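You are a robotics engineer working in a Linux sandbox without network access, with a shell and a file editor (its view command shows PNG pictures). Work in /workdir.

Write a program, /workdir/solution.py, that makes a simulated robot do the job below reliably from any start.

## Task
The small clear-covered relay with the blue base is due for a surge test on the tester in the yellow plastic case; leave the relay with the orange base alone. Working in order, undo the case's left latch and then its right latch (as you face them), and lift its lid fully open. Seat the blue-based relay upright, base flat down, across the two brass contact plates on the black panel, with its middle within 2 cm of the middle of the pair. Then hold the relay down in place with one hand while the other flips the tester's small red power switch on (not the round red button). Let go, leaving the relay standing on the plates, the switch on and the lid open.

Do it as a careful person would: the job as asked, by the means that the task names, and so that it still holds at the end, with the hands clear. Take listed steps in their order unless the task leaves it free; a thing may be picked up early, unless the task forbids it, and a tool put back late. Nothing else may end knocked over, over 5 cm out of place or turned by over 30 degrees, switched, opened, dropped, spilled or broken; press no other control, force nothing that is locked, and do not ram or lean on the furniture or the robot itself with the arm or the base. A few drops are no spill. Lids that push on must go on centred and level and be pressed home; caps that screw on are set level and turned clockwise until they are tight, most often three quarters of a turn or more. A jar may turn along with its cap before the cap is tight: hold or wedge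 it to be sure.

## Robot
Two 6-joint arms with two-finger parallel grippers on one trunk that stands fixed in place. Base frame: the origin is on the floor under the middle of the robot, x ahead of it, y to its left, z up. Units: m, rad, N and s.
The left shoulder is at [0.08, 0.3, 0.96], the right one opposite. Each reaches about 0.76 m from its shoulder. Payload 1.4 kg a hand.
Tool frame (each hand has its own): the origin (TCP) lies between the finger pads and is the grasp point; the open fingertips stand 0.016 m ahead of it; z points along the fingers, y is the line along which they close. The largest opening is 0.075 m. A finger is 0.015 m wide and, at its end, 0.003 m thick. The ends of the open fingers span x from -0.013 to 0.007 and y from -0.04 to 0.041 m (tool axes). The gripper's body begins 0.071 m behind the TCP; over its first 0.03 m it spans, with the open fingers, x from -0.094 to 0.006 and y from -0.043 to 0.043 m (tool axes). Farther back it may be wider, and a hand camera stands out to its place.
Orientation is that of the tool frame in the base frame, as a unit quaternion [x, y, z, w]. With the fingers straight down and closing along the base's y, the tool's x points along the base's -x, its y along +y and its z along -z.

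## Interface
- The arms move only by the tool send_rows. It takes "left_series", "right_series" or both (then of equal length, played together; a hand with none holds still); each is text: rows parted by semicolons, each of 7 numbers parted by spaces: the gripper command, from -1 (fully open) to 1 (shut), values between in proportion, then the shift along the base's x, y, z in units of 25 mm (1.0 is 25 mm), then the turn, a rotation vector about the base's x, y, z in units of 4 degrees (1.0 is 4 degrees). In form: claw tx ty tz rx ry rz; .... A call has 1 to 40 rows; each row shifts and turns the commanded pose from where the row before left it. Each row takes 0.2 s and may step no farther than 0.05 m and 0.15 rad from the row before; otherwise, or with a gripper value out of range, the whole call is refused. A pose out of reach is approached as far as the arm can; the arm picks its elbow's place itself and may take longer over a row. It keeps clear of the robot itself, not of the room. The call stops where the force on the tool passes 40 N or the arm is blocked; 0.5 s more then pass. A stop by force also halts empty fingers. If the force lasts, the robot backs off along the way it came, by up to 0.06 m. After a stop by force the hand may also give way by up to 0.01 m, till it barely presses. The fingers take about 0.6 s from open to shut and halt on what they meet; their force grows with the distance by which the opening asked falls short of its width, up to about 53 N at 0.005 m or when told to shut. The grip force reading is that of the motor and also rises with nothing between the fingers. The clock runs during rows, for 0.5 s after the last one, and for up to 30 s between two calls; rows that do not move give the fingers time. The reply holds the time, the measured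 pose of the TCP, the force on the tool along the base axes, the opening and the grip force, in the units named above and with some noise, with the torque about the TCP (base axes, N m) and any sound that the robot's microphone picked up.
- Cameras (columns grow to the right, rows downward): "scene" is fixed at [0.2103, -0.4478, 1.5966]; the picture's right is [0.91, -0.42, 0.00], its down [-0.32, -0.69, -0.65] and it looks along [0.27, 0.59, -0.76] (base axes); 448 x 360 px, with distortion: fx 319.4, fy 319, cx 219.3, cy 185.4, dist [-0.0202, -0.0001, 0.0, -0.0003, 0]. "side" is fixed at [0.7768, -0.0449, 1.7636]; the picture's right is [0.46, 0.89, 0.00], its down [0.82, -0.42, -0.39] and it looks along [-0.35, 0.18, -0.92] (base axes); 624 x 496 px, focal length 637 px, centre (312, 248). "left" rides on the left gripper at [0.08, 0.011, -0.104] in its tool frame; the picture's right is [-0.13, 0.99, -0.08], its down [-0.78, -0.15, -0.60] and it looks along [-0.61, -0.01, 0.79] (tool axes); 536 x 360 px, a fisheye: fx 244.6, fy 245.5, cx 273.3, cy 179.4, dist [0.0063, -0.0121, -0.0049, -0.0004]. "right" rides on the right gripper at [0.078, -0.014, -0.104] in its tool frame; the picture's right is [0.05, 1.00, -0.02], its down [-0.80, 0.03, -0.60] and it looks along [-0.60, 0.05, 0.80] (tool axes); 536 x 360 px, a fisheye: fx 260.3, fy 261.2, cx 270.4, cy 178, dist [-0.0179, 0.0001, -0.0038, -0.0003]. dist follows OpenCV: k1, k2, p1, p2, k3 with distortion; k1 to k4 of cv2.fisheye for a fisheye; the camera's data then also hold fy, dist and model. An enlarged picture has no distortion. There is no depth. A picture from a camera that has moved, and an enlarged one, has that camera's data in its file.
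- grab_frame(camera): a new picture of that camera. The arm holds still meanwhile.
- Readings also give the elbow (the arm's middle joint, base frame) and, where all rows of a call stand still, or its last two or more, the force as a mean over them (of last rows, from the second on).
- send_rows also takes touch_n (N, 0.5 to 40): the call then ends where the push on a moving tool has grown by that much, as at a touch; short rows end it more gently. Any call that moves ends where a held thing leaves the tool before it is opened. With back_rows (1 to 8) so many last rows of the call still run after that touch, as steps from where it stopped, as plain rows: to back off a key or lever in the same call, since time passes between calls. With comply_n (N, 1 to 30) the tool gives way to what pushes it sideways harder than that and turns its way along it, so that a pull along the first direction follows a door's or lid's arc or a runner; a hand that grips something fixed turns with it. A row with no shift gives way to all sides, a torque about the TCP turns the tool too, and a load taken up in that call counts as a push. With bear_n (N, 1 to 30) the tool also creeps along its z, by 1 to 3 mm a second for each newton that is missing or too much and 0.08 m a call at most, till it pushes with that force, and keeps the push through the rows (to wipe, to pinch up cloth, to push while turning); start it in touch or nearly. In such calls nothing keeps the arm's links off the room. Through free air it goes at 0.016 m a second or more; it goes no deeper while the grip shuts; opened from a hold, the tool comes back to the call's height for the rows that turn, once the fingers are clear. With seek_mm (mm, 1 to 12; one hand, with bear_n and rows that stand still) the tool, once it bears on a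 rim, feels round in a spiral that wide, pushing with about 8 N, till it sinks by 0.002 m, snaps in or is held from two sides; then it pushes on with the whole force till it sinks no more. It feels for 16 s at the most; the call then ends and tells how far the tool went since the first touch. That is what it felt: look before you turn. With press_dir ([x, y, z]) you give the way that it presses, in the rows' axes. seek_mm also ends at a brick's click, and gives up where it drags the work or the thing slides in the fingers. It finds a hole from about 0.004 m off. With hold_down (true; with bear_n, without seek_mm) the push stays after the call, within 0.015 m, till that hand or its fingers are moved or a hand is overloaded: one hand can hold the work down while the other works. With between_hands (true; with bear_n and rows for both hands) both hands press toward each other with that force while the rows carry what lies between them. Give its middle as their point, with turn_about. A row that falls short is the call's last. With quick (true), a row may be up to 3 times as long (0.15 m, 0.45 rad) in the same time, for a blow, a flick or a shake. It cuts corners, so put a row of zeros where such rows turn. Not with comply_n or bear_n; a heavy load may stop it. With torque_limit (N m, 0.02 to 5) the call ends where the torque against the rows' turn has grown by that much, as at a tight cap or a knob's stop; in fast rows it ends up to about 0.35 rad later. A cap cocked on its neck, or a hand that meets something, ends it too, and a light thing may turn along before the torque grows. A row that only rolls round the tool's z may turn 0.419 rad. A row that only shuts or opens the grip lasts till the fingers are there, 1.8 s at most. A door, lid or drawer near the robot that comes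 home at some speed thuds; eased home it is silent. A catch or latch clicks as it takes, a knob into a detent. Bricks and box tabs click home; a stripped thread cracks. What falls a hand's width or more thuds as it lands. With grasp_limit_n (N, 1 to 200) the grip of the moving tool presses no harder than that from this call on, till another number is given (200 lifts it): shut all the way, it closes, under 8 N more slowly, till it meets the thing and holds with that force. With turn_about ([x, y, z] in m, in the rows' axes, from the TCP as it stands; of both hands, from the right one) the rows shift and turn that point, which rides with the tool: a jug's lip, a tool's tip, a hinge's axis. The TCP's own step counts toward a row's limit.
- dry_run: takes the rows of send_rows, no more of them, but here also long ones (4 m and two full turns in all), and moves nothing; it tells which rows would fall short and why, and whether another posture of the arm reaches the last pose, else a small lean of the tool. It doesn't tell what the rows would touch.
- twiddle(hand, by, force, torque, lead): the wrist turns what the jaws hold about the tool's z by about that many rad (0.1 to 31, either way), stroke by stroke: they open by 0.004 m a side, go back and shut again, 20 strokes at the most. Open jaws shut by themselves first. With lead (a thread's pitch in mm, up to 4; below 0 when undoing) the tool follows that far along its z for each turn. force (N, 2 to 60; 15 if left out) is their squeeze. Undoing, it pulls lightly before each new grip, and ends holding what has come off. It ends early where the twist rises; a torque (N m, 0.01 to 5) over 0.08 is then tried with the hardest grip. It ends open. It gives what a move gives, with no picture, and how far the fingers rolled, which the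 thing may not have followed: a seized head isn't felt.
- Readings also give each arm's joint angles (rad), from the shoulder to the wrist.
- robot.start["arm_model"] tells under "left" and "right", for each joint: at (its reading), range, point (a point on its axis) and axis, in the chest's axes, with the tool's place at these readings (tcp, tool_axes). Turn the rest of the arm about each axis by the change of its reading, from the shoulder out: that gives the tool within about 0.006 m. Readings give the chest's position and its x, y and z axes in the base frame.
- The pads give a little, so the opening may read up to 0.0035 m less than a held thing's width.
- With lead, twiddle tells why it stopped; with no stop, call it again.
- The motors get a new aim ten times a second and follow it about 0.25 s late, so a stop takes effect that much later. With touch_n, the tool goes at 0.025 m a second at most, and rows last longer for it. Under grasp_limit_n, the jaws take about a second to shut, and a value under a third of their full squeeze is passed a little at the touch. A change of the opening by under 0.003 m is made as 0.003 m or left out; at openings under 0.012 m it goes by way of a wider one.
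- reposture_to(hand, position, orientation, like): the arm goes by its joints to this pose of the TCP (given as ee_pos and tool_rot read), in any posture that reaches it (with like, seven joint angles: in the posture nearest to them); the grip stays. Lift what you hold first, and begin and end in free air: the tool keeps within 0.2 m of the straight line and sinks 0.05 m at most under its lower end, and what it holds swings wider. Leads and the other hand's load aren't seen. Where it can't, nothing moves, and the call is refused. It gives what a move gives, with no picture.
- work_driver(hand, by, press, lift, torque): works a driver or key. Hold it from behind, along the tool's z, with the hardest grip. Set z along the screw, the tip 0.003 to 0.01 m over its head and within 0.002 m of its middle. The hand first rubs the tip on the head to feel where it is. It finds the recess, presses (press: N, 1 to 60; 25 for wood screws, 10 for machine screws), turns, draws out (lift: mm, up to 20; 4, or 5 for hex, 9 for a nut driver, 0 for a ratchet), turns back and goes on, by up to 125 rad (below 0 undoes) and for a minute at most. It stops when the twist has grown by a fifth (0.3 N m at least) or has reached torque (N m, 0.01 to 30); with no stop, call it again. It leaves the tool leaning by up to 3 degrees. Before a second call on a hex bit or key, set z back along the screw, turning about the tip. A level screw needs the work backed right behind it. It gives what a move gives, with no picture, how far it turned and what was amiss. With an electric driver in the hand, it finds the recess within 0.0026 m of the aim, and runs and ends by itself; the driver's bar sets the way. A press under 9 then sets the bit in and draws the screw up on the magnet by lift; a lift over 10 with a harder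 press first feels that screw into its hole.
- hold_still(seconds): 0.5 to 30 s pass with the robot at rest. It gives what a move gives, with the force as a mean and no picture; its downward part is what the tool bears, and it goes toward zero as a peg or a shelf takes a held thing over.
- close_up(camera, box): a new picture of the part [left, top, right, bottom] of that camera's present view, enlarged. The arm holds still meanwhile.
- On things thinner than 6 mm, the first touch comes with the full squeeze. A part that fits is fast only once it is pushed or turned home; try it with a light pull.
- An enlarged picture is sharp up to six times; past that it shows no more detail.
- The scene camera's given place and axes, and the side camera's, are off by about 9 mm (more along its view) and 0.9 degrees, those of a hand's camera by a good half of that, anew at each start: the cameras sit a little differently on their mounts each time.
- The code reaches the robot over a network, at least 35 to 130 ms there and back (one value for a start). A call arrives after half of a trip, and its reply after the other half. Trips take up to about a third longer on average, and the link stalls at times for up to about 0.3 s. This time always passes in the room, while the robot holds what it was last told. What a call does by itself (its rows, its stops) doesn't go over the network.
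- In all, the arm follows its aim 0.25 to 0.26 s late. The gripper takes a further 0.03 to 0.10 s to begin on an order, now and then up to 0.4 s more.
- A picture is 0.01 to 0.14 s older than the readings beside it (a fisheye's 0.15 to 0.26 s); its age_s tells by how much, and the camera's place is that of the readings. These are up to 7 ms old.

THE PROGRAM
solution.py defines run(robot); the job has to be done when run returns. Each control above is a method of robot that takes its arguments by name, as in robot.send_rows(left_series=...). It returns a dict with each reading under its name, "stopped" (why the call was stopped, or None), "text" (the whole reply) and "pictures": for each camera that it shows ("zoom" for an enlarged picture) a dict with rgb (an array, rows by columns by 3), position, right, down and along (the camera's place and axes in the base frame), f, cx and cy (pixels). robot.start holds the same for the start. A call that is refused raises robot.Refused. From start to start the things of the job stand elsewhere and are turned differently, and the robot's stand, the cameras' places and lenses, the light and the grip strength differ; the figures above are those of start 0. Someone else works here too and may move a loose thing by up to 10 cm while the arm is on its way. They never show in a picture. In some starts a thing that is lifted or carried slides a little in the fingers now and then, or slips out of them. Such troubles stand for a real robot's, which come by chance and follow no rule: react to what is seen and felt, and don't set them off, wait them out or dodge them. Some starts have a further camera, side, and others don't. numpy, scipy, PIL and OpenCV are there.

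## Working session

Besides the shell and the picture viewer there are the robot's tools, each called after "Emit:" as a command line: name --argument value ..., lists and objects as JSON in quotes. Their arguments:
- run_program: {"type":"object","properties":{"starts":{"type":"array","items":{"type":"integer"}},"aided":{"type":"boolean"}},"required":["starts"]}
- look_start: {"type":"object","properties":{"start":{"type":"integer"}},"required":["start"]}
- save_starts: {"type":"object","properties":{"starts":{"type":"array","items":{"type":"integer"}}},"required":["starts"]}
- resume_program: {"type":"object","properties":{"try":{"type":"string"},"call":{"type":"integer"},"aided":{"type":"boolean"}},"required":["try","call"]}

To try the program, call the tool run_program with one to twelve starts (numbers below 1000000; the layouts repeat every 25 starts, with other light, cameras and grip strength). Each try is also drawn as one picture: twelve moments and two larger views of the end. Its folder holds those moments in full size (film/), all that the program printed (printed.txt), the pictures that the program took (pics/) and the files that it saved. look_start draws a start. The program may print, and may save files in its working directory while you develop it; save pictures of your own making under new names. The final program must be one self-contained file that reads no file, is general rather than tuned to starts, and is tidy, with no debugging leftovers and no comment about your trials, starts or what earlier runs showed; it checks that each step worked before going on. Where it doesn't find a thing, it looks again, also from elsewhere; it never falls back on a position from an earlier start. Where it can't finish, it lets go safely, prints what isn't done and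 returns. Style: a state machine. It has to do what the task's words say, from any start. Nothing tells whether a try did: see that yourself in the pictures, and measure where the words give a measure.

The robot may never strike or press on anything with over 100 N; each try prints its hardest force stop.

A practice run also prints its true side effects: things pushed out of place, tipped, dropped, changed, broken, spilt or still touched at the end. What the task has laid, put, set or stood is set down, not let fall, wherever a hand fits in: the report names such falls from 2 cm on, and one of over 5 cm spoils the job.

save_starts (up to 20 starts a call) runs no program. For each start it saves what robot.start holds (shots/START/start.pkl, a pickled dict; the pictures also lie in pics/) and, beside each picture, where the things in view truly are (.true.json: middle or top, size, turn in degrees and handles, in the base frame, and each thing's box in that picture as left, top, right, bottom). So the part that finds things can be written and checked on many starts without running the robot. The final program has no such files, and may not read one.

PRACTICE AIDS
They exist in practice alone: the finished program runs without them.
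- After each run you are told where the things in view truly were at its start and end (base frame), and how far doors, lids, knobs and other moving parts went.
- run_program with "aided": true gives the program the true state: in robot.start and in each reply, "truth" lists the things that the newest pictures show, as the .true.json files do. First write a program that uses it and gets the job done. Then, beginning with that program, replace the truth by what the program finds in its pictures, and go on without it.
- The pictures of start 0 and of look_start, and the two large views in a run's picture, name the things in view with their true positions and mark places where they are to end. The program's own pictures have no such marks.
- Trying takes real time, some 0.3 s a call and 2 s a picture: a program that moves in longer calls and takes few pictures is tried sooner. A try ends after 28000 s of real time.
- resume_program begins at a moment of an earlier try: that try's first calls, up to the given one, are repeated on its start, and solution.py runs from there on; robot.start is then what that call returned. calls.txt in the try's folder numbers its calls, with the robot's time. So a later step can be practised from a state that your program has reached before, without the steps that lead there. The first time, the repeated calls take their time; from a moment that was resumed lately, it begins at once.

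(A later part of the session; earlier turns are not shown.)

```bash
cd /workdir; mkdir -p dev; cat > dev/common.py <<'E'
import json,glob,pickle,numpy as np,cv2
def truth(s):
    T={}
    for f in glob.glob(f'/workdir/shots/{s}/pics/*.true.json'):
        for t in json.load(open(f))['things']: T[t['name']]=t
    return T
def start(s): return pickle.load(open(f'/workdir/shots/{s}/start.pkl','rb'))
def save(name,rgb): cv2.imwrite(name,np.ascontiguousarray(rgb[...,::-1]))
def sheet(ims,cols,name):
    h=max(i.shape[0] for i in ims); w=max(i.shape[1] for i in ims)
    rows=(len(ims)+cols-1)//cols
    S=np.zeros((rows*h,cols*w,3),np.uint8)
    for k,i in enumerate(ims):
        if i.ndim==2: i=np.dstack([i]*3)
        S[k//cols*h:k//cols*h+i.shape[0],k%cols*w:k%cols*w+i.shape[1]]=i
    save(name,S)
E
cd dev; python3 -c "
from common import *
names=set()
for s in range(40):
    T=truth(s); d=start(s); names|=set(T)
    c=T.get('surge counter tester')
    print(s,c['centre'],c['size'],c['yaw'],c['foot_top_z'],[ (k[:3],T[k]['centre'],T[k]['size'][1:],T[k]['yaw'],T[k]['tilt']) for k in sorted(T) if 'relay' in k],[T[k]['now'] for k in T if 'surge' in k and 'now' in T[k]], 'side' in d['pictures'])
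print(names)
for s in range(40):
    d=start(s)
    print(s,[(c,p['position'].round(2).tolist(),p['along'].round(2).tolist(),p['f'],p['rgb'].shape[:2],p.get('model')) for c,p in d['pictures'].items() if c in('scene','side')])
for s in range(40):
    d=start(s)
    print(s,[(c,p['position'].round(3).tolist(),p['along'].round(2).tolist(),p['f'],p['rgb'].shape[:2],p.get('model')) for c,p in d['pictures'].items() if c not in('scene','side')])
"
```

```text
0 [0.651, 0.162, 0.804] [0.3, 0.264, 0.1] -70.0 [0.754, 0.854] [('110', [0.639, -0.147, 0.783], [0.036, 0.058], -128.0, 0), ('24 ', [0.526, -0.088, 0.783], [0.036, 0.058], -70.0, 0)] [0.0, 0.0, -0.0] True
1 [0.648, 0.011, 0.803] [0.3, 0.264, 0.1] -53.0 [0.753, 0.853] [('110', [0.572, -0.248, 0.782], [0.036, 0.058], -136.0, 0), ('24 ', [0.397, -0.035, 0.782], [0.036, 0.058], -33.0, 0)] [0.0, 0.0, -0.0] True
2 [0.629, 0.057, 0.795] [0.3, 0.264, 0.1] -52.0 [0.745, 0.845] [('110', [0.518, -0.223, 0.774], [0.036, 0.058], -141.0, 0), ('24 ', [0.4, -0.076, 0.774], [0.036, 0.058], -115.0, 0)] [0.0, 0.0, -0.0] True
3 [0.602, -0.388, 0.807] [0.3, 0.264, 0.1] -110.0 [0.757, 0.857] [('110', [0.369, -0.552, 0.786], [0.036, 0.058], 180.0, 0), ('24 ', [0.38, -0.335, 0.786], [0.036, 0.058], -100.0, 0)] [0.0, 0.0, -0.0] True
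4 [0.569, -0.393, 0.807] [0.3, 0.264, 0.1] -112.0 [0.757, 0.857] [('110', [0.323, -0.566, 0.786], [0.036, 0.058], -180.0, 0), ('24 ', [0.229, -0.399, 0.786], [0.036, 0.058], 172.0, 0)] [0.0, 0.0, -0.0] True
5 [0.649, 0.12, 0.807] [0.3, 0.264, 0.1] -59.0 [0.757, 0.857] [('110', [0.61, -0.153, 0.786], [0.036, 0.058], -132.0, 0), ('24 ', [0.517, -0.171, 0.786], [0.036, 0.058], 98.0, 0)] [0.0, 0.0, -0.0] True
6 [0.435, 0.589, 0.808] [0.3, 0.264, 0.1] 4.0 [0.758, 0.858] [('24 ', [0.498, 0.283, 0.787], [0.036, 0.058], 41.0, 0)] [0.0, 0.0, -0.0] True
7 [0.56, -0.445, 0.806] [0.3, 0.264, 0.1] -113.0 [0.756, 0.856] [('110', [0.345, -0.628, 0.785], [0.036, 0.058], -176.0, 0), ('24 ', [0.299, -0.57, 0.785], [0.036, 0.058], -56.0, 0)] [0.0, 0.0, -0.0] True
8 [0.585, 0.098, 0.797] [0.3, 0.264, 0.1] -55.0 [0.747, 0.847] [('110', [0.533, -0.198, 0.776], [0.036, 0.058], -132.0, 0), ('24 ', [0.4, -0.048, 0.776], [0.036, 0.058], -90.0, 0)] [0.0, 0.0, -0.0] True
9 [0.586, 0.0, 0.802] [0.3, 0.264, 0.1] -53.0 [0.752, 0.852] [('110', [0.504, -0.248, 0.781], [0.036, 0.058], -139.0, 0), ('24 ', [0.441, -0.143, 0.781], [0.036, 0.058], -71.0, 0)] [0.0, 0.0, -0.0] True
10 [0.635, 0.001, 0.795] [0.3, 0.264, 0.1] -60.0 [0.745, 0.845] [('110', [0.576, -0.271, 0.774], [0.036, 0.058], -136.0, 0), ('24 ', [0.521, -0.151, 0.774], [0.036, 0.058], -51.0, 0)] [0.0, 0.0, -0.0] True
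11 [0.545, -0.392, 0.809] [0.3, 0.264, 0.1] -100.0 [0.759, 0.859] [('110', [0.328, -0.596, 0.788], [0.036, 0.058], -174.0, 0), ('24 ', [0.328, -0.508, 0.788], [0.036, 0.058], -19.0, 0)] [0.0, 0.0, -0.0] True
12 [0.598, 0.123, 0.806] [0.3, 0.264, 0.1] -47.0 [0.756, 0.856] [('110', [0.568, -0.153, 0.785], [0.036, 0.058], -133.0, 0), ('24 ', [0.503, -0.112, 0.785], [0.036, 0.058], -94.0, 0)] [0.0, 0.0, -0.0] True
13 [0.635, 0.014, 0.79] [0.3, 0.264, 0.1] -63.0 [0.74, 0.84] [('110', [0.576, -0.286, 0.769], [0.036, 0.058], -135.0, 0), ('24 ', [0.481, -0.281, 0.769], [0.036, 0.058], -179.0, 0)] [0.0, 0.0, -0.0] True
14 [0.598, -0.377, 0.791] [0.3, 0.264, 0.1] -118.0 [0.741, 0.841] [('110', [0.384, -0.541, 0.77], [0.036, 0.058], -174.0, 0), ('24 ', [0.368, -0.467, 0.77], [0.036, 0.058], 161.0, 0)] [0.0, 0.0, -0.0] True
15 [0.603, 0.028, 0.794] [0.3, 0.264, 0.1] -81.0 [0.744, 0.844] [('110', [0.54, -0.247, 0.773], [0.036, 0.058], -137.0, 0), ('24 ', [0.367, -0.003, 0.773], [0.036, 0.058], -143.0, 0)] [0.0, 0.0, -0.0] True
16 [0.617, 0.057, 0.803] [0.3, 0.264, 0.1] -75.0 [0.753, 0.853] [('110', [0.543, -0.236, 0.782], [0.036, 0.058], -136.0, 0), ('24 ', [0.422, -0.11, 0.782], [0.036, 0.058], -3.0, 0)] [0.0, 0.0, -0.0] True
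17 [0.586, -0.044, 0.797] [0.3, 0.264, 0.1] -53.0 [0.747, 0.847] [('110', [0.505, -0.337, 0.776], [0.036, 0.058], -141.0, 0), ('24 ', [0.441, -0.249, 0.776], [0.036, 0.058], 17.0, 0)] [0.0, 0.0, -0.0] True
18 [0.659, 0.087, 0.806] [0.3, 0.264, 0.1] -53.0 [0.756, 0.856] [('110', [0.612, -0.205, 0.785], [0.036, 0.058], -136.0, 0), ('24 ', [0.536, -0.108, 0.785], [0.036, 0.058], -90.0, 0)] [0.0, 0.0, -0.0] True
19 [0.664, 0.1, 0.791] [0.3, 0.264, 0.1] -60.0 [0.741, 0.841] [('110', [0.613, -0.195, 0.77], [0.036, 0.058], -135.0, 0), ('24 ', [0.455, -0.142, 0.77], [0.036, 0.058], 7.0, 0)] [0.0, 0.0, -0.0] True
20 [0.547, -0.394, 0.8] [0.3, 0.264, 0.1] -111.0 [0.75, 0.85] [('110', [0.3, -0.583, 0.779], [0.036, 0.058], -175.0, 0), ('24 ', [0.286, -0.376, 0.779], [0.036, 0.058], 64.0, 0)] [0.0, 0.0, -0.0] True
21 [0.529, -0.49, 0.798] [0.3, 0.264, 0.1] -107.0 [0.748, 0.848] [('110', [0.282, -0.61, 0.777], [0.036, 0.058], 175.0, 0), ('24 ', [0.306, -0.549, 0.777], [0.036, 0.058], 8.0, 0)] [0.0, 0.0, -0.0] True
22 [0.568, 0.106, 0.794] [0.3, 0.264, 0.1] -69.0 [0.744, 0.844] [('110', [0.513, -0.152, 0.773], [0.036, 0.058], -135.0, 0), ('24 ', [0.396, 0.018, 0.773], [0.036, 0.058], 81.0, 0)] [0.0, 0.0, -0.0] True
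23 [0.594, 0.126, 0.803] [0.3, 0.264, 0.1] -44.0 [0.753, 0.853] [('110', [0.519, -0.134, 0.782], [0.036, 0.058], -136.0, 0), ('24 ', [0.423, -0.082, 0.782], [0.036, 0.058], 105.0, 0)] [0.0, 0.0, -0.0] True
24 [0.609, 0.098, 0.803] [0.3, 0.264, 0.1] -55.0 [0.753, 0.853] [('110', [0.553, -0.164, 0.782], [0.036, 0.058], -131.0, 0), ('24 ', [0.408, -0.02, 0.782], [0.036, 0.058], 2.0, 0)] [0.0, 0.0, -0.0] True
25 [0.651, 0.162, 0.804] [0.3, 0.264, 0.1] -70.0 [0.754, 0.854] [('110', [0.639, -0.147, 0.783], [0.036, 0.058], -128.0, 0), ('24 ', [0.526, -0.088, 0.783], [0.036, 0.058], -70.0, 0)] [0.0, 0.0, -0.0] True
26 [0.648, 0.011, 0.803] [0.3, 0.264, 0.1] -53.0 [0.753, 0.853] [('110', [0.572, -0.248, 0.782], [0.036, 0.058], -136.0, 0), ('24 ', [0.397, -0.035, 0.782], [0.036, 0.058], -33.0, 0)] [0.0, 0.0, -0.0] True
27 [0.629, 0.057, 0.795] [0.3, 0.264, 0.1] -52.0 [0.745, 0.845] [('110', [0.518, -0.223, 0.774], [0.036, 0.058], -141.0, 0), ('24 ', [0.4, -0.076, 0.774], [0.036, 0.058], -115.0, 0)] [0.0, 0.0, -0.0] True
28 [0.602, -0.388, 0.807] [0.3, 0.264, 0.1] -110.0 [0.757, 0.857] [('110', [0.369, -0.552, 0.786], [0.036, 0.058], 180.0, 0), ('24 ', [0.38, -0.335, 0.786], [0.036, 0.058], -100.0, 0)] [0.0, 0.0, -0.0] True
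29 [0.569, -0.393, 0.807] [0.3, 0.264, 0.1] -112.0 [0.757, 0.857] [('110', [0.323, -0.566, 0.786], [0.036, 0.058], -180.0, 0), ('24 ', [0.229, -0.399, 0.786], [0.036, 0.058], 172.0, 0)] [0.0, 0.0, -0.0] True
30 [0.649, 0.12, 0.807] [0.3, 0.264, 0.1] -59.0 [0.757, 0.857] [('110', [0.61, -0.153, 0.786], [0.036, 0.058], -132.0, 0), ('24 ', [0.517, -0.171, 0.786], [0.036, 0.058], 98.0, 0)] [0.0, 0.0, -0.0] True
31 [0.435, 0.589, 0.808] [0.3, 0.264, 0.1] 4.0 [0.758, 0.858] [('24 ', [0.498, 0.283, 0.787], [0.036, 0.058], 41.0, 0)] [0.0, 0.0, -0.0] True
32 [0.56, -0.445, 0.806] [0.3, 0.264, 0.1] -113.0 [0.756, 0.856] [('110', [0.345, -0.628, 0.785], [0.036, 0.058], -176.0, 0), ('24 ', [0.299, -0.57, 0.785], [0.036, 0.058], -56.0, 0)] [0.0, 0.0, -0.0] True
33 [0.585, 0.098, 0.797] [0.3, 0.264, 0.1] -55.0 [0.747, 0.847] [('110', [0.533, -0.198, 0.776], [0.036, 0.058], -132.0, 0), ('24 ', [0.4, -0.048, 0.776], [0.036, 0.058], -90.0, 0)] [0.0, 0.0, -0.0] True
34 [0.586, 0.0, 0.802] [0.3, 0.264, 0.1] -53.0 [0.752, 0.852] [('110', [0.504, -0.248, 0.781], [0.036, 0.058], -139.0, 0), ('24 ', [0.441, -0.143, 0.781], [0.036, 0.058], -71.0, 0)] [0.0, 0.0, -0.0] True
35 [0.635, 0.001, 0.795] [0.3, 0.264, 0.1] -60.0 [0.745, 0.845] [('110', [0.576, -0.271, 0.774], [0.036, 0.058], -136.0, 0), ('24 ', [0.521, -0.151, 0.774], [0.036, 0.058], -51.0, 0)] [0.0, 0.0, -0.0] True
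36 [0.545, -0.392, 0.809] [0.3, 0.264, 0.1] -100.0 [0.759, 0.859] [('110', [0.328, -0.596, 0.788], [0.036, 0.058], -174.0, 0), ('24 ', [0.328, -0.508, 0.788], [0.036, 0.058], -19.0, 0)] [0.0, 0.0, -0.0] True
37 [0.598, 0.123, 0.806] [0.3, 0.264, 0.1] -47.0 [0.756, 0.856] [('110', [0.568, -0.153, 0.785], [0.036, 0.058], -133.0, 0), ('24 ', [0.503, -0.112, 0.785], [0.036, 0.058], -94.0, 0)] [0.0, 0.0, -0.0] True
38 [0.635, 0.014, 0.79] [0.3, 0.264, 0.1] -63.0 [0.74, 0.84] [('110', [0.576, -0.286, 0.769], [0.036, 0.058], -135.0, 0), ('24 ', [0.481, -0.281, 0.769], [0.036, 0.058], -179.0, 0)] [0.0, 0.0, -0.0] True
39 [0.598, -0.377, 0.791] [0.3, 0.264, 0.1] -118.0 [0.741, 0.841] [('110', [0.384, -0.541, 0.77], [0.036, 0.058], -174.0, 0), ('24 ', [0.368, -0.467, 0.77], [0.036, 0.058], 161.0, 0)] [0.0, 0.0, -0.0] True
{'deep black case left latch', 'surge counter tester', 'surge counter tester left latch', 'flat black case right latch', 'deep black case left handle', 'deep black case', 'deep black case right latch', 'flat black case lid', 'surge counter tester right latch', '24 volt relay', 'flat black case handle', 'deep black case lid', 'surge counter tester lid', '110 volt relay'}
0 [('scene', [0.21, -0.45, 1.6], [0.27, 0.59, -0.76], 319.4, (360, 448), 'radial'), ('side', [0.78, -0.04, 1.76], [-0.35, 0.18, -0.92], 637.3, (496, 624), None)]
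1 [('scene', [0.46, -0.52, 1.58], [-0.01, 0.66, -0.75], 404.5, (360, 448), 'radial'), ('side', [0.56, 0.2, 1.77], [-0.1, -0.24, -0.97], 681.4, (496, 624), None)]
2 [('scene', [0.84, -0.38, 1.58], [-0.43, 0.53, -0.73], 409.2, (360, 448), 'radial'), ('side', [0.42, 0.29, 1.78], [0.09, -0.39, -0.92], 588.1, (496, 624), None)]
3 [('scene', [0.6, -1.27, 2.17], [-0.05, 0.63, -0.77], 448.6, (360, 448), 'radial'), ('side', [0.4, -0.11, 1.9], [0.06, -0.22, -0.97], 681.4, (496, 624), None)]
4 [('scene', [0.51, -1.09, 1.84], [-0.09, 0.67, -0.74], 476.2, (360, 448), 'radial'), ('side', [0.64, -0.25, 2.26], [-0.2, -0.07, -0.98], 681.4, (496, 624), None)]
5 [('scene', [0.7, -0.48, 1.59], [-0.25, 0.62, -0.75], 391.9, (360, 448), 'radial'), ('side', [0.39, 0.2, 1.81], [0.14, -0.18, -0.97], 578.8, (496, 624), None)]
6 [('scene', [0.44, -0.56, 1.59], [-0.08, 0.85, -0.52], 466.9, (360, 448), 'radial'), ('side', [0.18, 0.38, 1.95], [0.19, -0.06, -0.98], 490.3, (496, 624), None)]
7 [('scene', [0.6, -0.76, 1.69], [-0.23, 0.48, -0.85], 409.4, (360, 448), 'radial'), ('side', [0.45, 0.15, 1.9], [-0.03, -0.53, -0.85], 681.4, (496, 624), None)]
8 [('scene', [0.82, -0.45, 1.5], [-0.44, 0.64, -0.63], 434.1, (360, 448), 'radial'), ('side', [0.26, 0.17, 1.78], [0.21, -0.14, -0.97], 681.4, (496, 624), None)]
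9 [('scene', [0.96, -0.38, 1.43], [-0.62, 0.53, -0.58], 417.7, (360, 448), 'radial'), ('side', [0.41, -0.14, 1.77], [0.04, 0.2, -0.98], 681.4, (496, 624), None)]
10 [('scene', [0.73, -0.82, 1.71], [-0.17, 0.73, -0.66], 466.9, (360, 448), 'radial'), ('side', [0.33, 0.03, 1.76], [0.2, -0.06, -0.98], 561.5, (496, 624), None)]
11 [('scene', [0.17, -1.18, 2.29], [0.19, 0.54, -0.82], 471.5, (360, 448), 'radial'), ('side', [0.59, 0.08, 1.9], [-0.16, -0.47, -0.87], 681.4, (496, 624), None)]
12 [('scene', [0.77, -0.35, 1.65], [-0.36, 0.5, -0.79], 435.4, (360, 448), 'radial'), ('side', [0.25, 0.1, 1.8], [0.22, -0.09, -0.97], 641.7, (496, 624), None)]
13 [('scene', [0.76, -0.43, 1.61], [-0.25, 0.53, -0.81], 382.9, (360, 448), 'radial'), ('side', [0.38, 0.0, 1.8], [0.1, -0.09, -0.99], 566.9, (496, 624), None)]
14 [('scene', [0.6, -0.81, 1.56], [-0.16, 0.65, -0.75], 394.0, (360, 448), 'radial'), ('side', [0.55, -0.55, 2.18], [-0.02, 0.3, -0.95], 681.4, (496, 624), None)]
15 [('scene', [0.56, -0.47, 1.58], [-0.12, 0.64, -0.76], 365.0, (360, 448), 'radial'), ('side', [0.2, -0.2, 2.07], [0.21, 0.21, -0.95], 681.4, (496, 624), None)]
16 [('scene', [0.88, -0.62, 1.84], [-0.36, 0.57, -0.74], 462.2, (360, 448), 'radial'), ('side', [0.33, -0.38, 2.07], [0.12, 0.35, -0.93], 681.4, (496, 624), None)]
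17 [('scene', [0.08, 0.56, 1.9], [0.3, -0.5, -0.81], 466.9, (360, 448), 'radial'), ('side', [0.57, 0.1, 1.74], [-0.15, -0.18, -0.97], 526.0, (496, 624), None)]
18 [('scene', [0.57, -0.49, 1.61], [-0.07, 0.65, -0.75], 446.7, (360, 448), 'radial'), ('side', [0.38, 0.19, 1.81], [0.17, -0.17, -0.97], 667.6, (496, 624), None)]
19 [('scene', [0.91, -0.8, 2.23], [-0.26, 0.54, -0.8], 476.2, (360, 448), 'radial'), ('side', [0.68, 0.03, 1.78], [-0.19, -0.01, -0.98], 486.0, (496, 624), None)]
20 [('scene', [0.6, -0.73, 1.64], [-0.17, 0.54, -0.82], 407.3, (360, 448), 'radial'), ('side', [0.27, 0.2, 1.85], [0.11, -0.54, -0.83], 681.4, (496, 624), None)]
21 [('scene', [0.14, -0.88, 1.52], [0.4, 0.58, -0.71], 390.4, (360, 448), 'radial'), ('side', [0.72, -0.17, 1.9], [-0.32, -0.01, -0.95], 543.4, (496, 624), None)]
22 [('scene', [0.63, -0.52, 1.53], [-0.23, 0.73, -0.64], 425.7, (360, 448), 'radial'), ('side', [0.66, 0.22, 1.74], [-0.27, -0.17, -0.95], 531.5, (496, 624), None)]
23 [('scene', [0.67, -0.39, 1.64], [-0.28, 0.55, -0.78], 404.7, (360, 448), 'radial'), ('side', [0.61, 0.24, 1.78], [-0.19, -0.19, -0.96], 491.5, (496, 624), None)]
24 [('scene', [0.86, -0.43, 1.51], [-0.45, 0.62, -0.64], 424.1, (360, 448), 'radial'), ('side', [0.27, -0.05, 1.78], [0.24, 0.08, -0.97], 478.6, (496, 624), None)]
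25 [('scene', [0.59, -0.48, 1.61], [-0.09, 0.67, -0.73], 430.2, (360, 448), 'radial'), ('side', [0.59, -0.04, 2.17], [-0.06, 0.13, -0.99], 681.4, (496, 624), None)]
26 [('scene', [0.82, -0.45, 1.54], [-0.37, 0.6, -0.71], 426.7, (360, 448), 'radial'), ('side', [0.24, 0.1, 1.76], [0.27, -0.13, -0.95], 554.5, (496, 624), None)]
27 [('scene', [0.72, -0.53, 1.51], [-0.3, 0.69, -0.66], 412.7, (360, 448), 'radial'), ('side', [0.51, 0.09, 1.82], [-0.05, -0.06, -1.0], 549.9, (496, 624), None)]
28 [('scene', [0.54, -1.04, 1.83], [-0.02, 0.66, -0.75], 481.0, (360, 448), 'radial'), ('side', [0.98, 0.48, 1.45], [-0.48, -0.78, -0.41], 681.4, (496, 624), None)]
29 [('scene', [0.73, -1.29, 2.16], [-0.21, 0.62, -0.75], 471.5, (360, 448), 'radial'), ('side', [0.55, -0.29, 1.91], [-0.13, 0.01, -0.99], 447.7, (496, 624), None)]
30 [('scene', [0.9, -0.29, 1.61], [-0.5, 0.44, -0.75], 376.2, (360, 448), 'radial'), ('side', [0.19, 0.21, 1.76], [0.34, -0.22, -0.91], 633.9, (496, 624), None)]
31 [('scene', [0.98, 0.46, 1.75], [-0.64, -0.02, -0.77], 455.0, (360, 448), 'radial'), ('side', [0.04, 0.37, 1.91], [0.32, -0.05, -0.95], 472.6, (496, 624), None)]
32 [('scene', [0.36, -0.87, 1.61], [0.16, 0.58, -0.8], 369.3, (360, 448), 'radial'), ('side', [0.28, -0.13, 1.94], [0.22, -0.12, -0.97], 557.1, (496, 624), None)]
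33 [('scene', [0.9, -0.17, 1.63], [-0.56, 0.34, -0.75], 466.9, (360, 448), 'radial'), ('side', [0.2, 0.1, 1.77], [0.28, -0.11, -0.95], 643.9, (496, 624), None)]
34 [('scene', [0.53, -0.47, 1.62], [-0.1, 0.59, -0.8], 429.8, (360, 448), 'radial'), ('side', [0.46, 0.21, 1.76], [-0.02, -0.33, -0.94], 640.3, (496, 624), None)]
35 [('scene', [0.77, -0.38, 1.59], [-0.32, 0.53, -0.78], 434.8, (360, 448), 'radial'), ('side', [0.5, 0.13, 1.77], [0.02, -0.25, -0.97], 615.1, (496, 624), None)]
36 [('scene', [0.09, -1.32, 2.14], [0.24, 0.62, -0.74], 471.5, (360, 448), 'radial'), ('side', [0.63, -0.18, 1.91], [-0.26, -0.17, -0.95], 681.4, (496, 624), None)]
37 [('scene', [0.94, -0.45, 1.95], [-0.4, 0.45, -0.8], 476.2, (360, 448), 'radial'), ('side', [0.24, -0.09, 1.79], [0.28, 0.17, -0.94], 537.0, (496, 624), None)]
38 [('scene', [0.72, -0.47, 1.6], [-0.2, 0.56, -0.81], 370.3, (360, 448), 'radial'), ('side', [0.52, 0.44, 2.06], [-0.01, -0.45, -0.89], 681.4, (496, 624), None)]
39 [('scene', [0.22, -0.87, 1.47], [0.32, 0.7, -0.64], 388.6, (360, 448), 'radial'), ('side', [0.54, -0.19, 1.9], [-0.04, -0.16, -0.99], 681.4, (496, 624), None)]
0 [('right', [0.319, -0.314, 0.988], [0.6, 0.05, -0.8], 260.3, (360, 536), 'fisheye'), ('left', [0.314, 0.31, 0.996], [0.59, -0.02, -0.81], 244.6, (360, 536), 'fisheye')]
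1 [('right', [0.311, -0.307, 0.986], [0.62, 0.05, -0.78], 259.9, (360, 536), 'fisheye'), ('left', [0.313, 0.306, 0.989], [0.62, -0.04, -0.78], 244.4, (360, 536), 'fisheye')]
2 [('right', [0.226, -0.302, 0.988], [0.62, 0.1, -0.78], 239.9, (360, 536), 'fisheye'), ('left', [0.314, 0.303, 0.99], [0.65, 0.0, -0.76], 250.8, (360, 536), 'fisheye')]
3 [('right', [0.312, -0.311, 0.99], [0.67, 0.02, -0.74], 253.4, (360, 536), 'fisheye'), ('left', [0.318, 0.31, 0.989], [0.54, -0.1, -0.83], 244.3, (360, 536), 'fisheye')]
4 [('right', [0.314, -0.303, 0.99], [0.65, 0.08, -0.75], 244.9, (360, 536), 'fisheye'), ('left', [0.312, 0.312, 0.993], [0.64, -0.05, -0.76], 253.4, (360, 536), 'fisheye')]
5 [('right', [0.313, -0.316, 0.985], [0.57, 0.03, -0.82], 254.7, (360, 536), 'fisheye'), ('left', [0.317, 0.314, 0.986], [0.56, -0.06, -0.83], 251.8, (360, 536), 'fisheye')]
6 [('right', [0.318, -0.311, 0.99], [0.56, 0.06, -0.82], 258.4, (360, 536), 'fisheye'), ('left', [0.102, 0.628, 0.996], [0.65, 0.01, -0.76], 258.3, (360, 536), 'fisheye')]
7 [('right', [0.075, -0.546, 0.988], [0.56, 0.05, -0.83], 258.6, (360, 536), 'fisheye'), ('left', [0.31, 0.311, 0.99], [0.66, -0.03, -0.75], 263.0, (360, 536), 'fisheye')]
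8 [('right', [0.309, -0.304, 0.99], [0.61, 0.0, -0.8], 248.9, (360, 536), 'fisheye'), ('left', [0.313, 0.308, 0.987], [0.63, -0.02, -0.78], 269.2, (360, 536), 'fisheye')]
9 [('right', [0.223, -0.306, 0.99], [0.56, 0.05, -0.82], 249.0, (360, 536), 'fisheye'), ('left', [0.314, 0.308, 0.989], [0.6, -0.08, -0.8], 246.8, (360, 536), 'fisheye')]
10 [('right', [0.316, -0.307, 0.991], [0.64, 0.02, -0.76], 247.9, (360, 536), 'fisheye'), ('left', [0.312, 0.302, 0.985], [0.63, -0.01, -0.78], 241.9, (360, 536), 'fisheye')]
11 [('right', [0.081, -0.548, 0.99], [0.56, 0.07, -0.83], 256.0, (360, 536), 'fisheye'), ('left', [0.323, 0.309, 0.985], [0.67, -0.06, -0.74], 260.8, (360, 536), 'fisheye')]
12 [('right', [0.308, -0.307, 0.99], [0.63, 0.1, -0.77], 245.6, (360, 536), 'fisheye'), ('left', [0.312, 0.306, 0.985], [0.58, -0.0, -0.81], 261.8, (360, 536), 'fisheye')]
13 [('right', [0.317, -0.312, 0.991], [0.62, 0.11, -0.78], 253.1, (360, 536), 'fisheye'), ('left', [0.31, 0.308, 0.989], [0.55, -0.11, -0.83], 253.3, (360, 536), 'fisheye')]
14 [('right', [0.318, -0.307, 0.993], [0.59, 0.06, -0.81], 268.3, (360, 536), 'fisheye'), ('left', [0.308, 0.31, 0.992], [0.57, -0.05, -0.82], 248.0, (360, 536), 'fisheye')]
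15 [('right', [0.321, -0.31, 0.986], [0.65, 0.04, -0.76], 246.8, (360, 536), 'fisheye'), ('left', [0.32, 0.307, 0.988], [0.66, -0.11, -0.74], 250.0, (360, 536), 'fisheye')]
16 [('right', [0.319, -0.309, 0.988], [0.56, 0.01, -0.83], 244.5, (360, 536), 'fisheye'), ('left', [0.308, 0.304, 0.991], [0.67, -0.12, -0.73], 258.6, (360, 536), 'fisheye')]
17 [('right', [0.321, -0.314, 0.986], [0.58, 0.03, -0.82], 238.9, (360, 536), 'fisheye'), ('left', [0.312, 0.305, 0.99], [0.55, -0.01, -0.84], 247.6, (360, 536), 'fisheye')]
18 [('right', [0.318, -0.31, 0.988], [0.54, 0.08, -0.84], 264.9, (360, 536), 'fisheye'), ('left', [0.312, 0.302, 0.989], [0.56, -0.03, -0.83], 252.8, (360, 536), 'fisheye')]
19 [('right', [0.312, -0.317, 0.991], [0.59, 0.01, -0.81], 239.6, (360, 536), 'fisheye'), ('left', [0.316, 0.304, 0.988], [0.67, -0.07, -0.74], 239.9, (360, 536), 'fisheye')]
20 [('right', [0.321, -0.313, 0.985], [0.64, 0.06, -0.77], 250.2, (360, 536), 'fisheye'), ('left', [0.317, 0.302, 0.989], [0.56, -0.03, -0.83], 266.0, (360, 536), 'fisheye')]
21 [('right', [0.071, -0.543, 0.996], [0.66, 0.06, -0.75], 234.9, (360, 536), 'fisheye'), ('left', [0.315, 0.31, 0.996], [0.66, -0.08, -0.75], 251.1, (360, 536), 'fisheye')]
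22 [('right', [0.222, -0.314, 0.985], [0.6, 0.11, -0.79], 251.0, (360, 536), 'fisheye'), ('left', [0.314, 0.308, 0.991], [0.61, -0.02, -0.79], 253.3, (360, 536), 'fisheye')]
23 [('right', [0.311, -0.301, 0.991], [0.55, 0.13, -0.83], 266.7, (360, 536), 'fisheye'), ('left', [0.318, 0.303, 0.987], [0.66, -0.02, -0.76], 262.7, (360, 536), 'fisheye')]
24 [('right', [0.31, -0.305, 0.989], [0.64, 0.08, -0.77], 245.2, (360, 536), 'fisheye'), ('left', [0.312, 0.308, 0.988], [0.67, -0.12, -0.73], 244.0, (360, 536), 'fisheye')]
25 [('right', [0.318, -0.306, 0.984], [0.63, 0.01, -0.78], 260.4, (360, 536), 'fisheye'), ('left', [0.312, 0.309, 0.996], [0.58, -0.03, -0.81], 252.8, (360, 536), 'fisheye')]
26 [('right', [0.321, -0.305, 0.984], [0.64, -0.0, -0.77], 247.7, (360, 536), 'fisheye'), ('left', [0.309, 0.302, 0.989], [0.57, -0.03, -0.82], 259.2, (360, 536), 'fisheye')]
27 [('right', [0.224, -0.312, 0.99], [0.58, 0.09, -0.81], 256.5, (360, 536), 'fisheye'), ('left', [0.312, 0.309, 0.988], [0.58, -0.03, -0.82], 244.0, (360, 536), 'fisheye')]
28 [('right', [0.318, -0.314, 0.988], [0.62, 0.03, -0.79], 255.1, (360, 536), 'fisheye'), ('left', [0.315, 0.308, 0.986], [0.64, -0.13, -0.76], 246.8, (360, 536), 'fisheye')]
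29 [('right', [0.312, -0.305, 0.986], [0.67, 0.06, -0.74], 241.0, (360, 536), 'fisheye'), ('left', [0.312, 0.307, 0.992], [0.6, -0.12, -0.79], 246.8, (360, 536), 'fisheye')]
30 [('right', [0.316, -0.314, 0.986], [0.66, 0.08, -0.75], 241.4, (360, 536), 'fisheye'), ('left', [0.315, 0.304, 0.987], [0.63, -0.06, -0.77], 252.3, (360, 536), 'fisheye')]
31 [('right', [0.316, -0.304, 0.987], [0.61, 0.11, -0.78], 250.0, (360, 536), 'fisheye'), ('left', [0.11, 0.629, 0.993], [0.55, -0.06, -0.83], 257.9, (360, 536), 'fisheye')]
32 [('right', [0.076, -0.544, 0.986], [0.61, -0.01, -0.79], 246.9, (360, 536), 'fisheye'), ('left', [0.313, 0.31, 0.991], [0.58, -0.11, -0.81], 252.3, (360, 536), 'fisheye')]
33 [('right', [0.313, -0.309, 0.986], [0.55, 0.11, -0.83], 240.3, (360, 536), 'fisheye'), ('left', [0.31, 0.311, 0.989], [0.62, -0.07, -0.79], 267.1, (360, 536), 'fisheye')]
34 [('right', [0.217, -0.313, 0.991], [0.54, 0.04, -0.84], 263.7, (360, 536), 'fisheye'), ('left', [0.313, 0.306, 0.985], [0.6, 0.0, -0.8], 239.6, (360, 536), 'fisheye')]
35 [('right', [0.31, -0.301, 0.993], [0.63, 0.12, -0.77], 240.5, (360, 536), 'fisheye'), ('left', [0.309, 0.302, 0.993], [0.57, -0.11, -0.82], 242.5, (360, 536), 'fisheye')]
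36 [('right', [0.075, -0.543, 0.991], [0.64, 0.03, -0.77], 257.0, (360, 536), 'fisheye'), ('left', [0.315, 0.306, 0.991], [0.63, -0.03, -0.78], 254.5, (360, 536), 'fisheye')]
37 [('right', [0.311, -0.309, 0.99], [0.65, 0.1, -0.75], 250.2, (360, 536), 'fisheye'), ('left', [0.317, 0.301, 0.987], [0.67, -0.01, -0.74], 263.5, (360, 536), 'fisheye')]
38 [('right', [0.309, -0.306, 0.991], [0.56, -0.0, -0.83], 257.5, (360, 536), 'fisheye'), ('left', [0.313, 0.304, 0.992], [0.57, -0.05, -0.82], 251.9, (360, 536), 'fisheye')]
39 [('right', [0.313, -0.305, 0.989], [0.56, 0.01, -0.83], 266.5, (360, 536), 'fisheye'), ('left', [0.31, 0.312, 0.992], [0.57, -0.11, -0.82], 258.2, (360, 536), 'fisheye')]
```

```bash
cd /workdir/dev; mkdir -p v; python3 -c "
from common import *
def lab(im,s):
    im=im.copy(); cv2.putText(im,str(s),(5,25),0,0.9,(255,0,255),2); return im
sheet([lab(start(s)['pictures']['scene']['rgb'],s) for s in range(12)],4,'v/scene_a.png')
sheet([lab(start(s)['pictures']['scene']['rgb'],s) for s in range(12,24)],4,'v/scene_b.png')
sheet([lab(start(s)['pictures']['side']['rgb'],s) for s in range(1,10)],3,'v/side_a.png')
"
```

```text
(no output)
```

View /workdir/dev/v/scene_a.png

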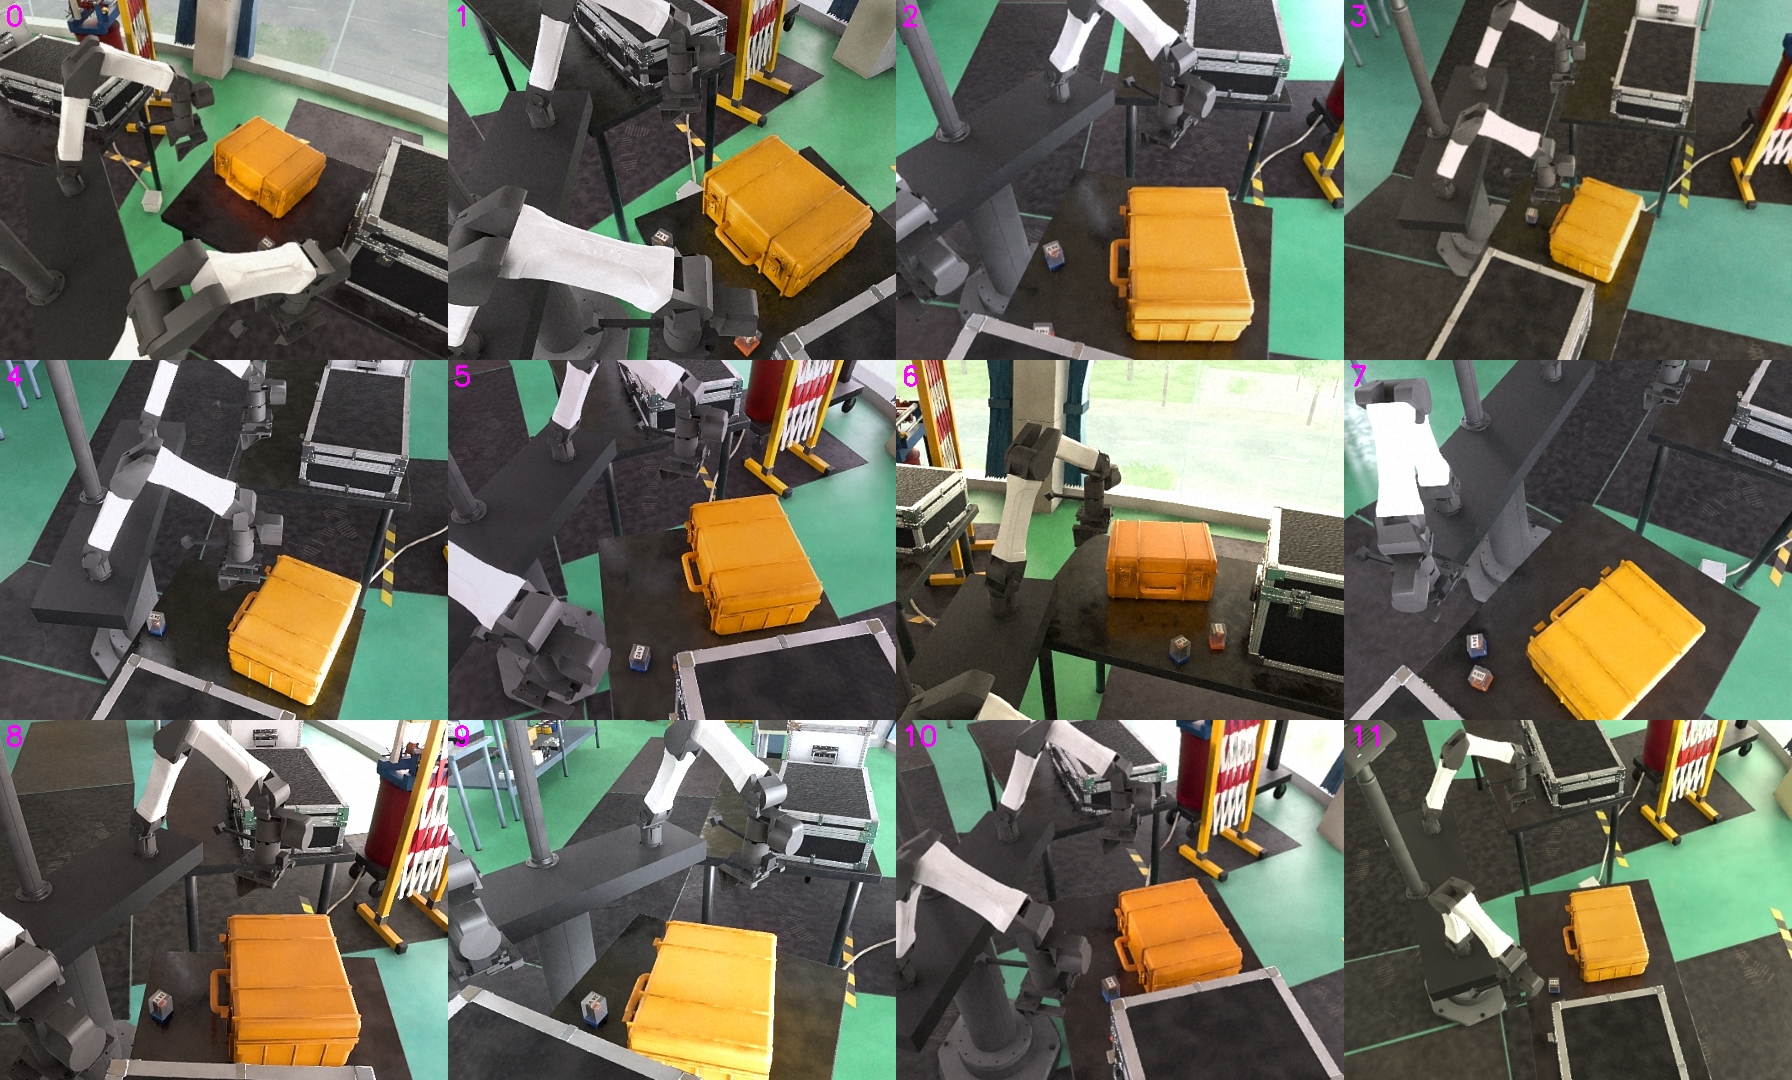

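View /workdir/dev/v/side_a.png

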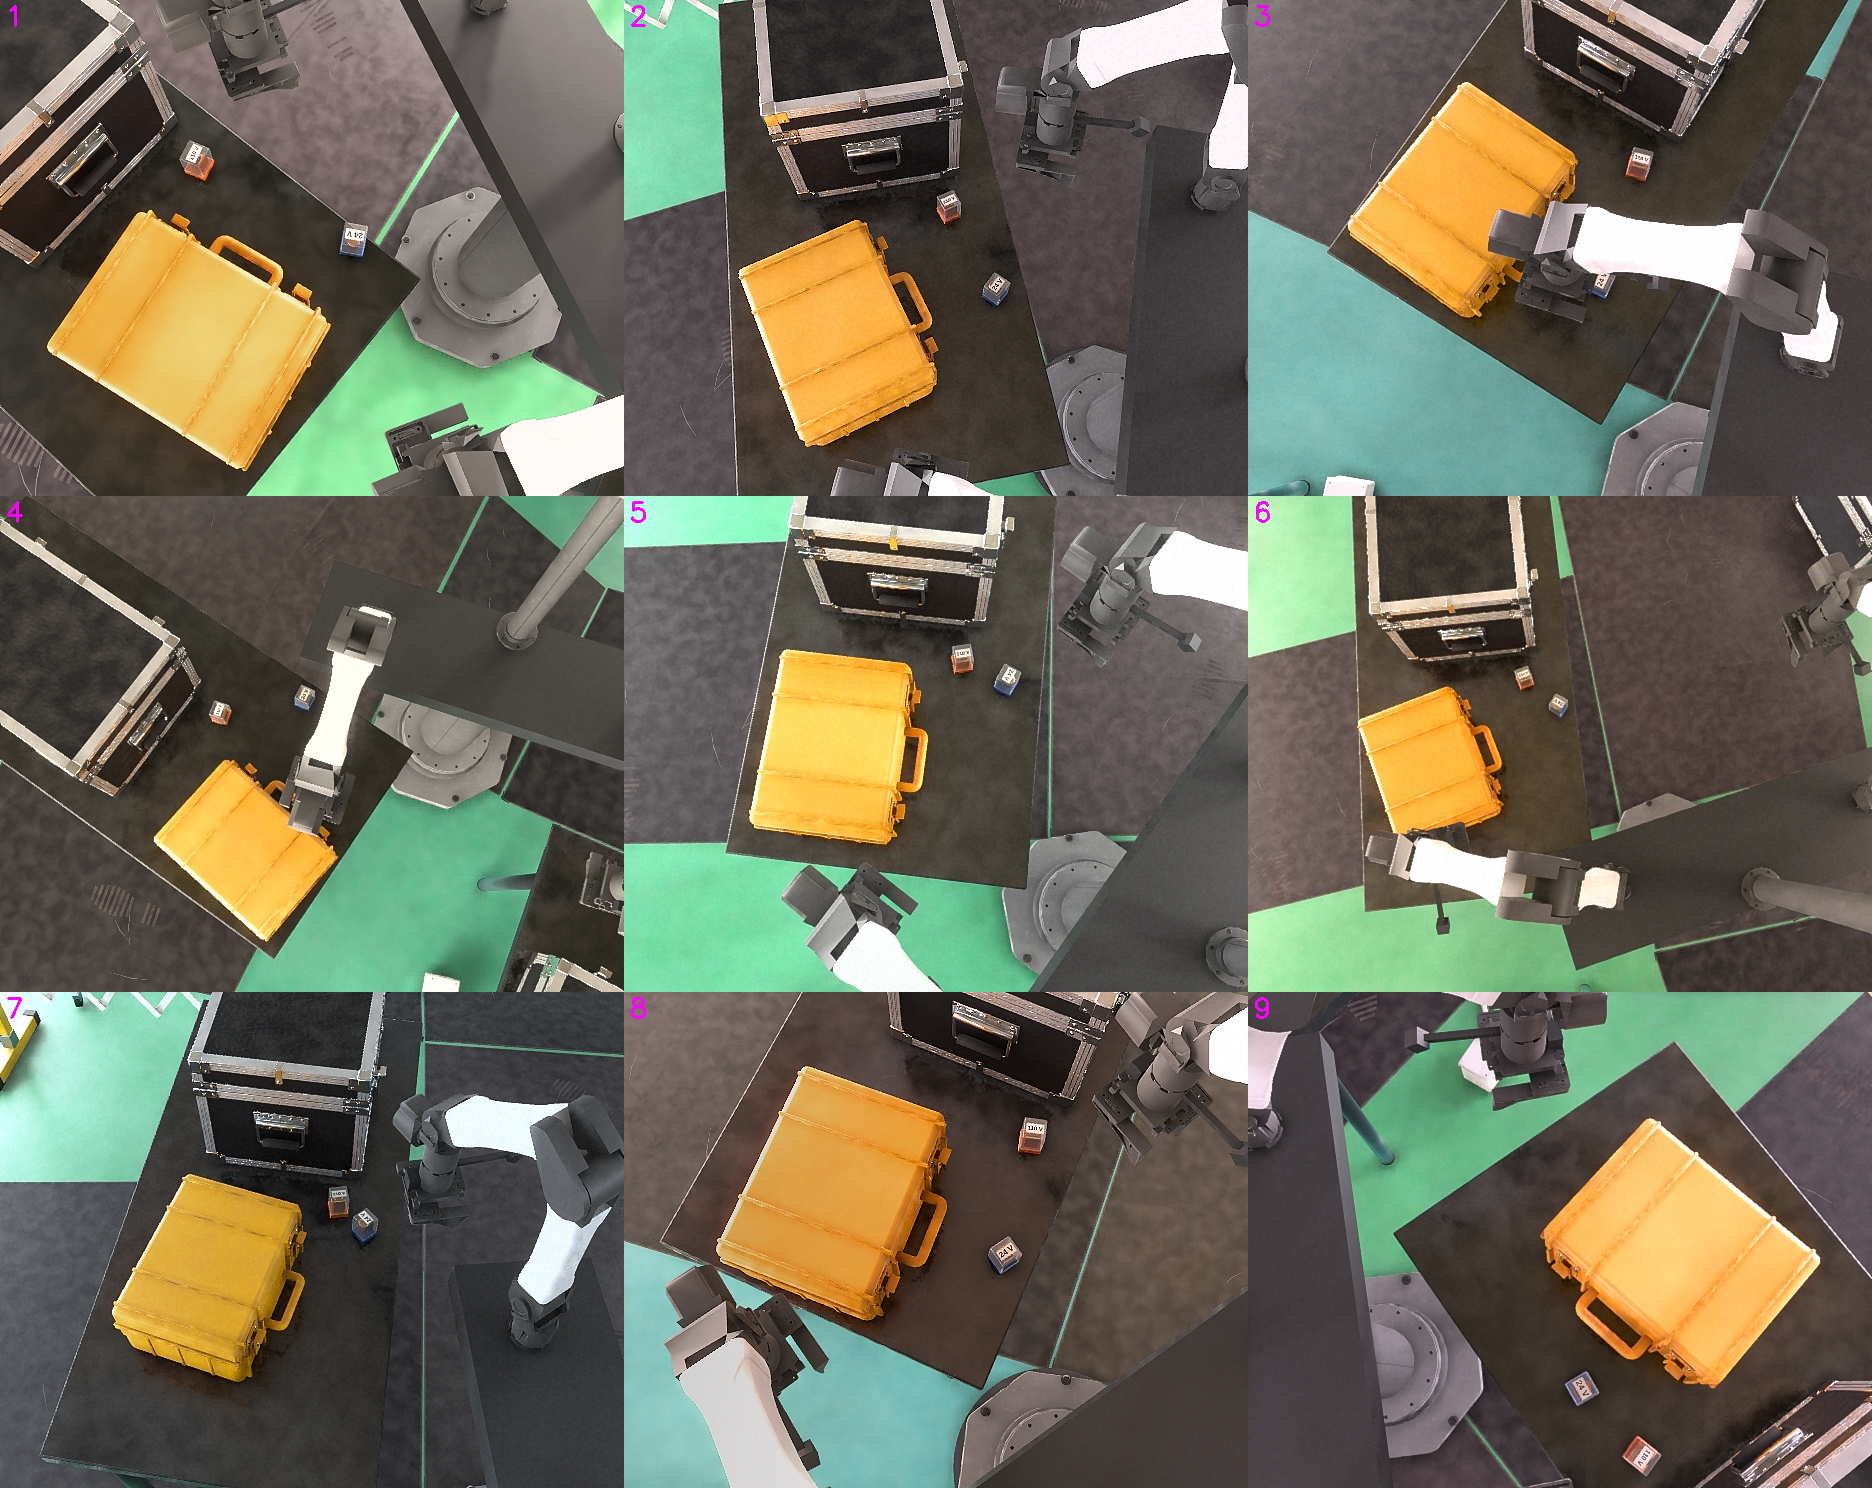

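```bash
cd /workdir; cat > solution.py <<'E'
import numpy as np, cv2, time
def proj(p,P):
    d=np.asarray(P)-p['position']; x,y,z=d@p['right'],d@p['down'],d@p['along']
    return np.array([p['cx']+p['f']*x/z,p['cy']+p['f']*y/z])
def show(r):
    print({k:v for k,v in r.items() if k not in('pictures','text','truth','arm_model')}); print(r['text']); print('PICS',list(r.get('pictures',{})))
def run(robot):
    s=robot.start
    print(dir(robot))
    T={t['name']:t for t in s['truth']}
    print(T.keys())
    for cam in('scene','side'):
        p=s['pictures'][cam]
        for n,w in(('surge counter tester',0.25),('surge counter tester left latch',0.07),('surge counter tester right latch',0.07),('24 volt relay',0.07)):
            c=proj(p,T[n]['centre']); h=w*p['f']/np.linalg.norm(np.array(T[n]['centre'])-p['position'])
            r=robot.close_up(camera=cam,box=[int(c[0]-h),int(c[1]-h),int(c[0]+h),int(c[1]+h)])
            z=r['pictures']['zoom']; print(cam,n,c,h,{k:(v if k!='rgb' else v.shape) for k,v in z.items()})
    show(r)
    r=robot.send_rows(right_series='-1 0 0 1 0 0 0;-1 0 0 1 0 0 0;-1 0 0 1 0 0 0;-1 0 0 1 0 0 0'); show(r)
    for k in range(4):
        r=robot.send_rows(right_series='-1 0 0 0 0 0 0'); print(r['t'],r['right_ee_pos'],r['right_tool_rot'],r['right_force'])
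    for k in range(6):
        r=robot.send_rows(right_series='-1 0 0 0.1 0 0 0'); print(r['t'],r['right_ee_pos'],r['right_tool_rot'],r['right_force'])
    for k in range(6):
        r=robot.send_rows(right_series='-1 0 0 -0.1 0 0 0'); print(r['t'],r['right_ee_pos'],r['right_tool_rot'],r['right_force'])
    for k in range(6):
        r=robot.send_rows(right_series='-1 0 0.1 0 0 0 0'); print(r['t'],r['right_ee_pos'],r['right_tool_rot'],r['right_force'])
    for k in range(6):
        r=robot.send_rows(right_series='-1 0 -0.1 0 0 0 0'); print(r['t'],r['right_ee_pos'],r['right_tool_rot'],r['right_force'])
    r=robot.dry_run(right_series='-1 20 0 0 0 0 0'); show(r)
    r=robot.grab_frame(camera='right'); show(r)
    r=robot.hold_still(seconds=1); show(r)
    r=robot.reposture_to(hand='right',position=[0.35,-0.2,1.05],orientation=[0,0.924,0,0.383]); show(r)
    r=robot.grab_frame(camera='right')
    r=robot.send_rows(right_series='1 0 0 0 0 0 0'); show(r)
    r=robot.grab_frame(camera='right')
    r=robot.close_up(camera='right',box=[200,100,340,240]);z=r['pictures']['zoom']; print({k:(v if k!='rgb' else v.shape) for k,v in z.items()})
    r=robot.grab_frame(camera='side')
E
```

```text
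(no output)
```

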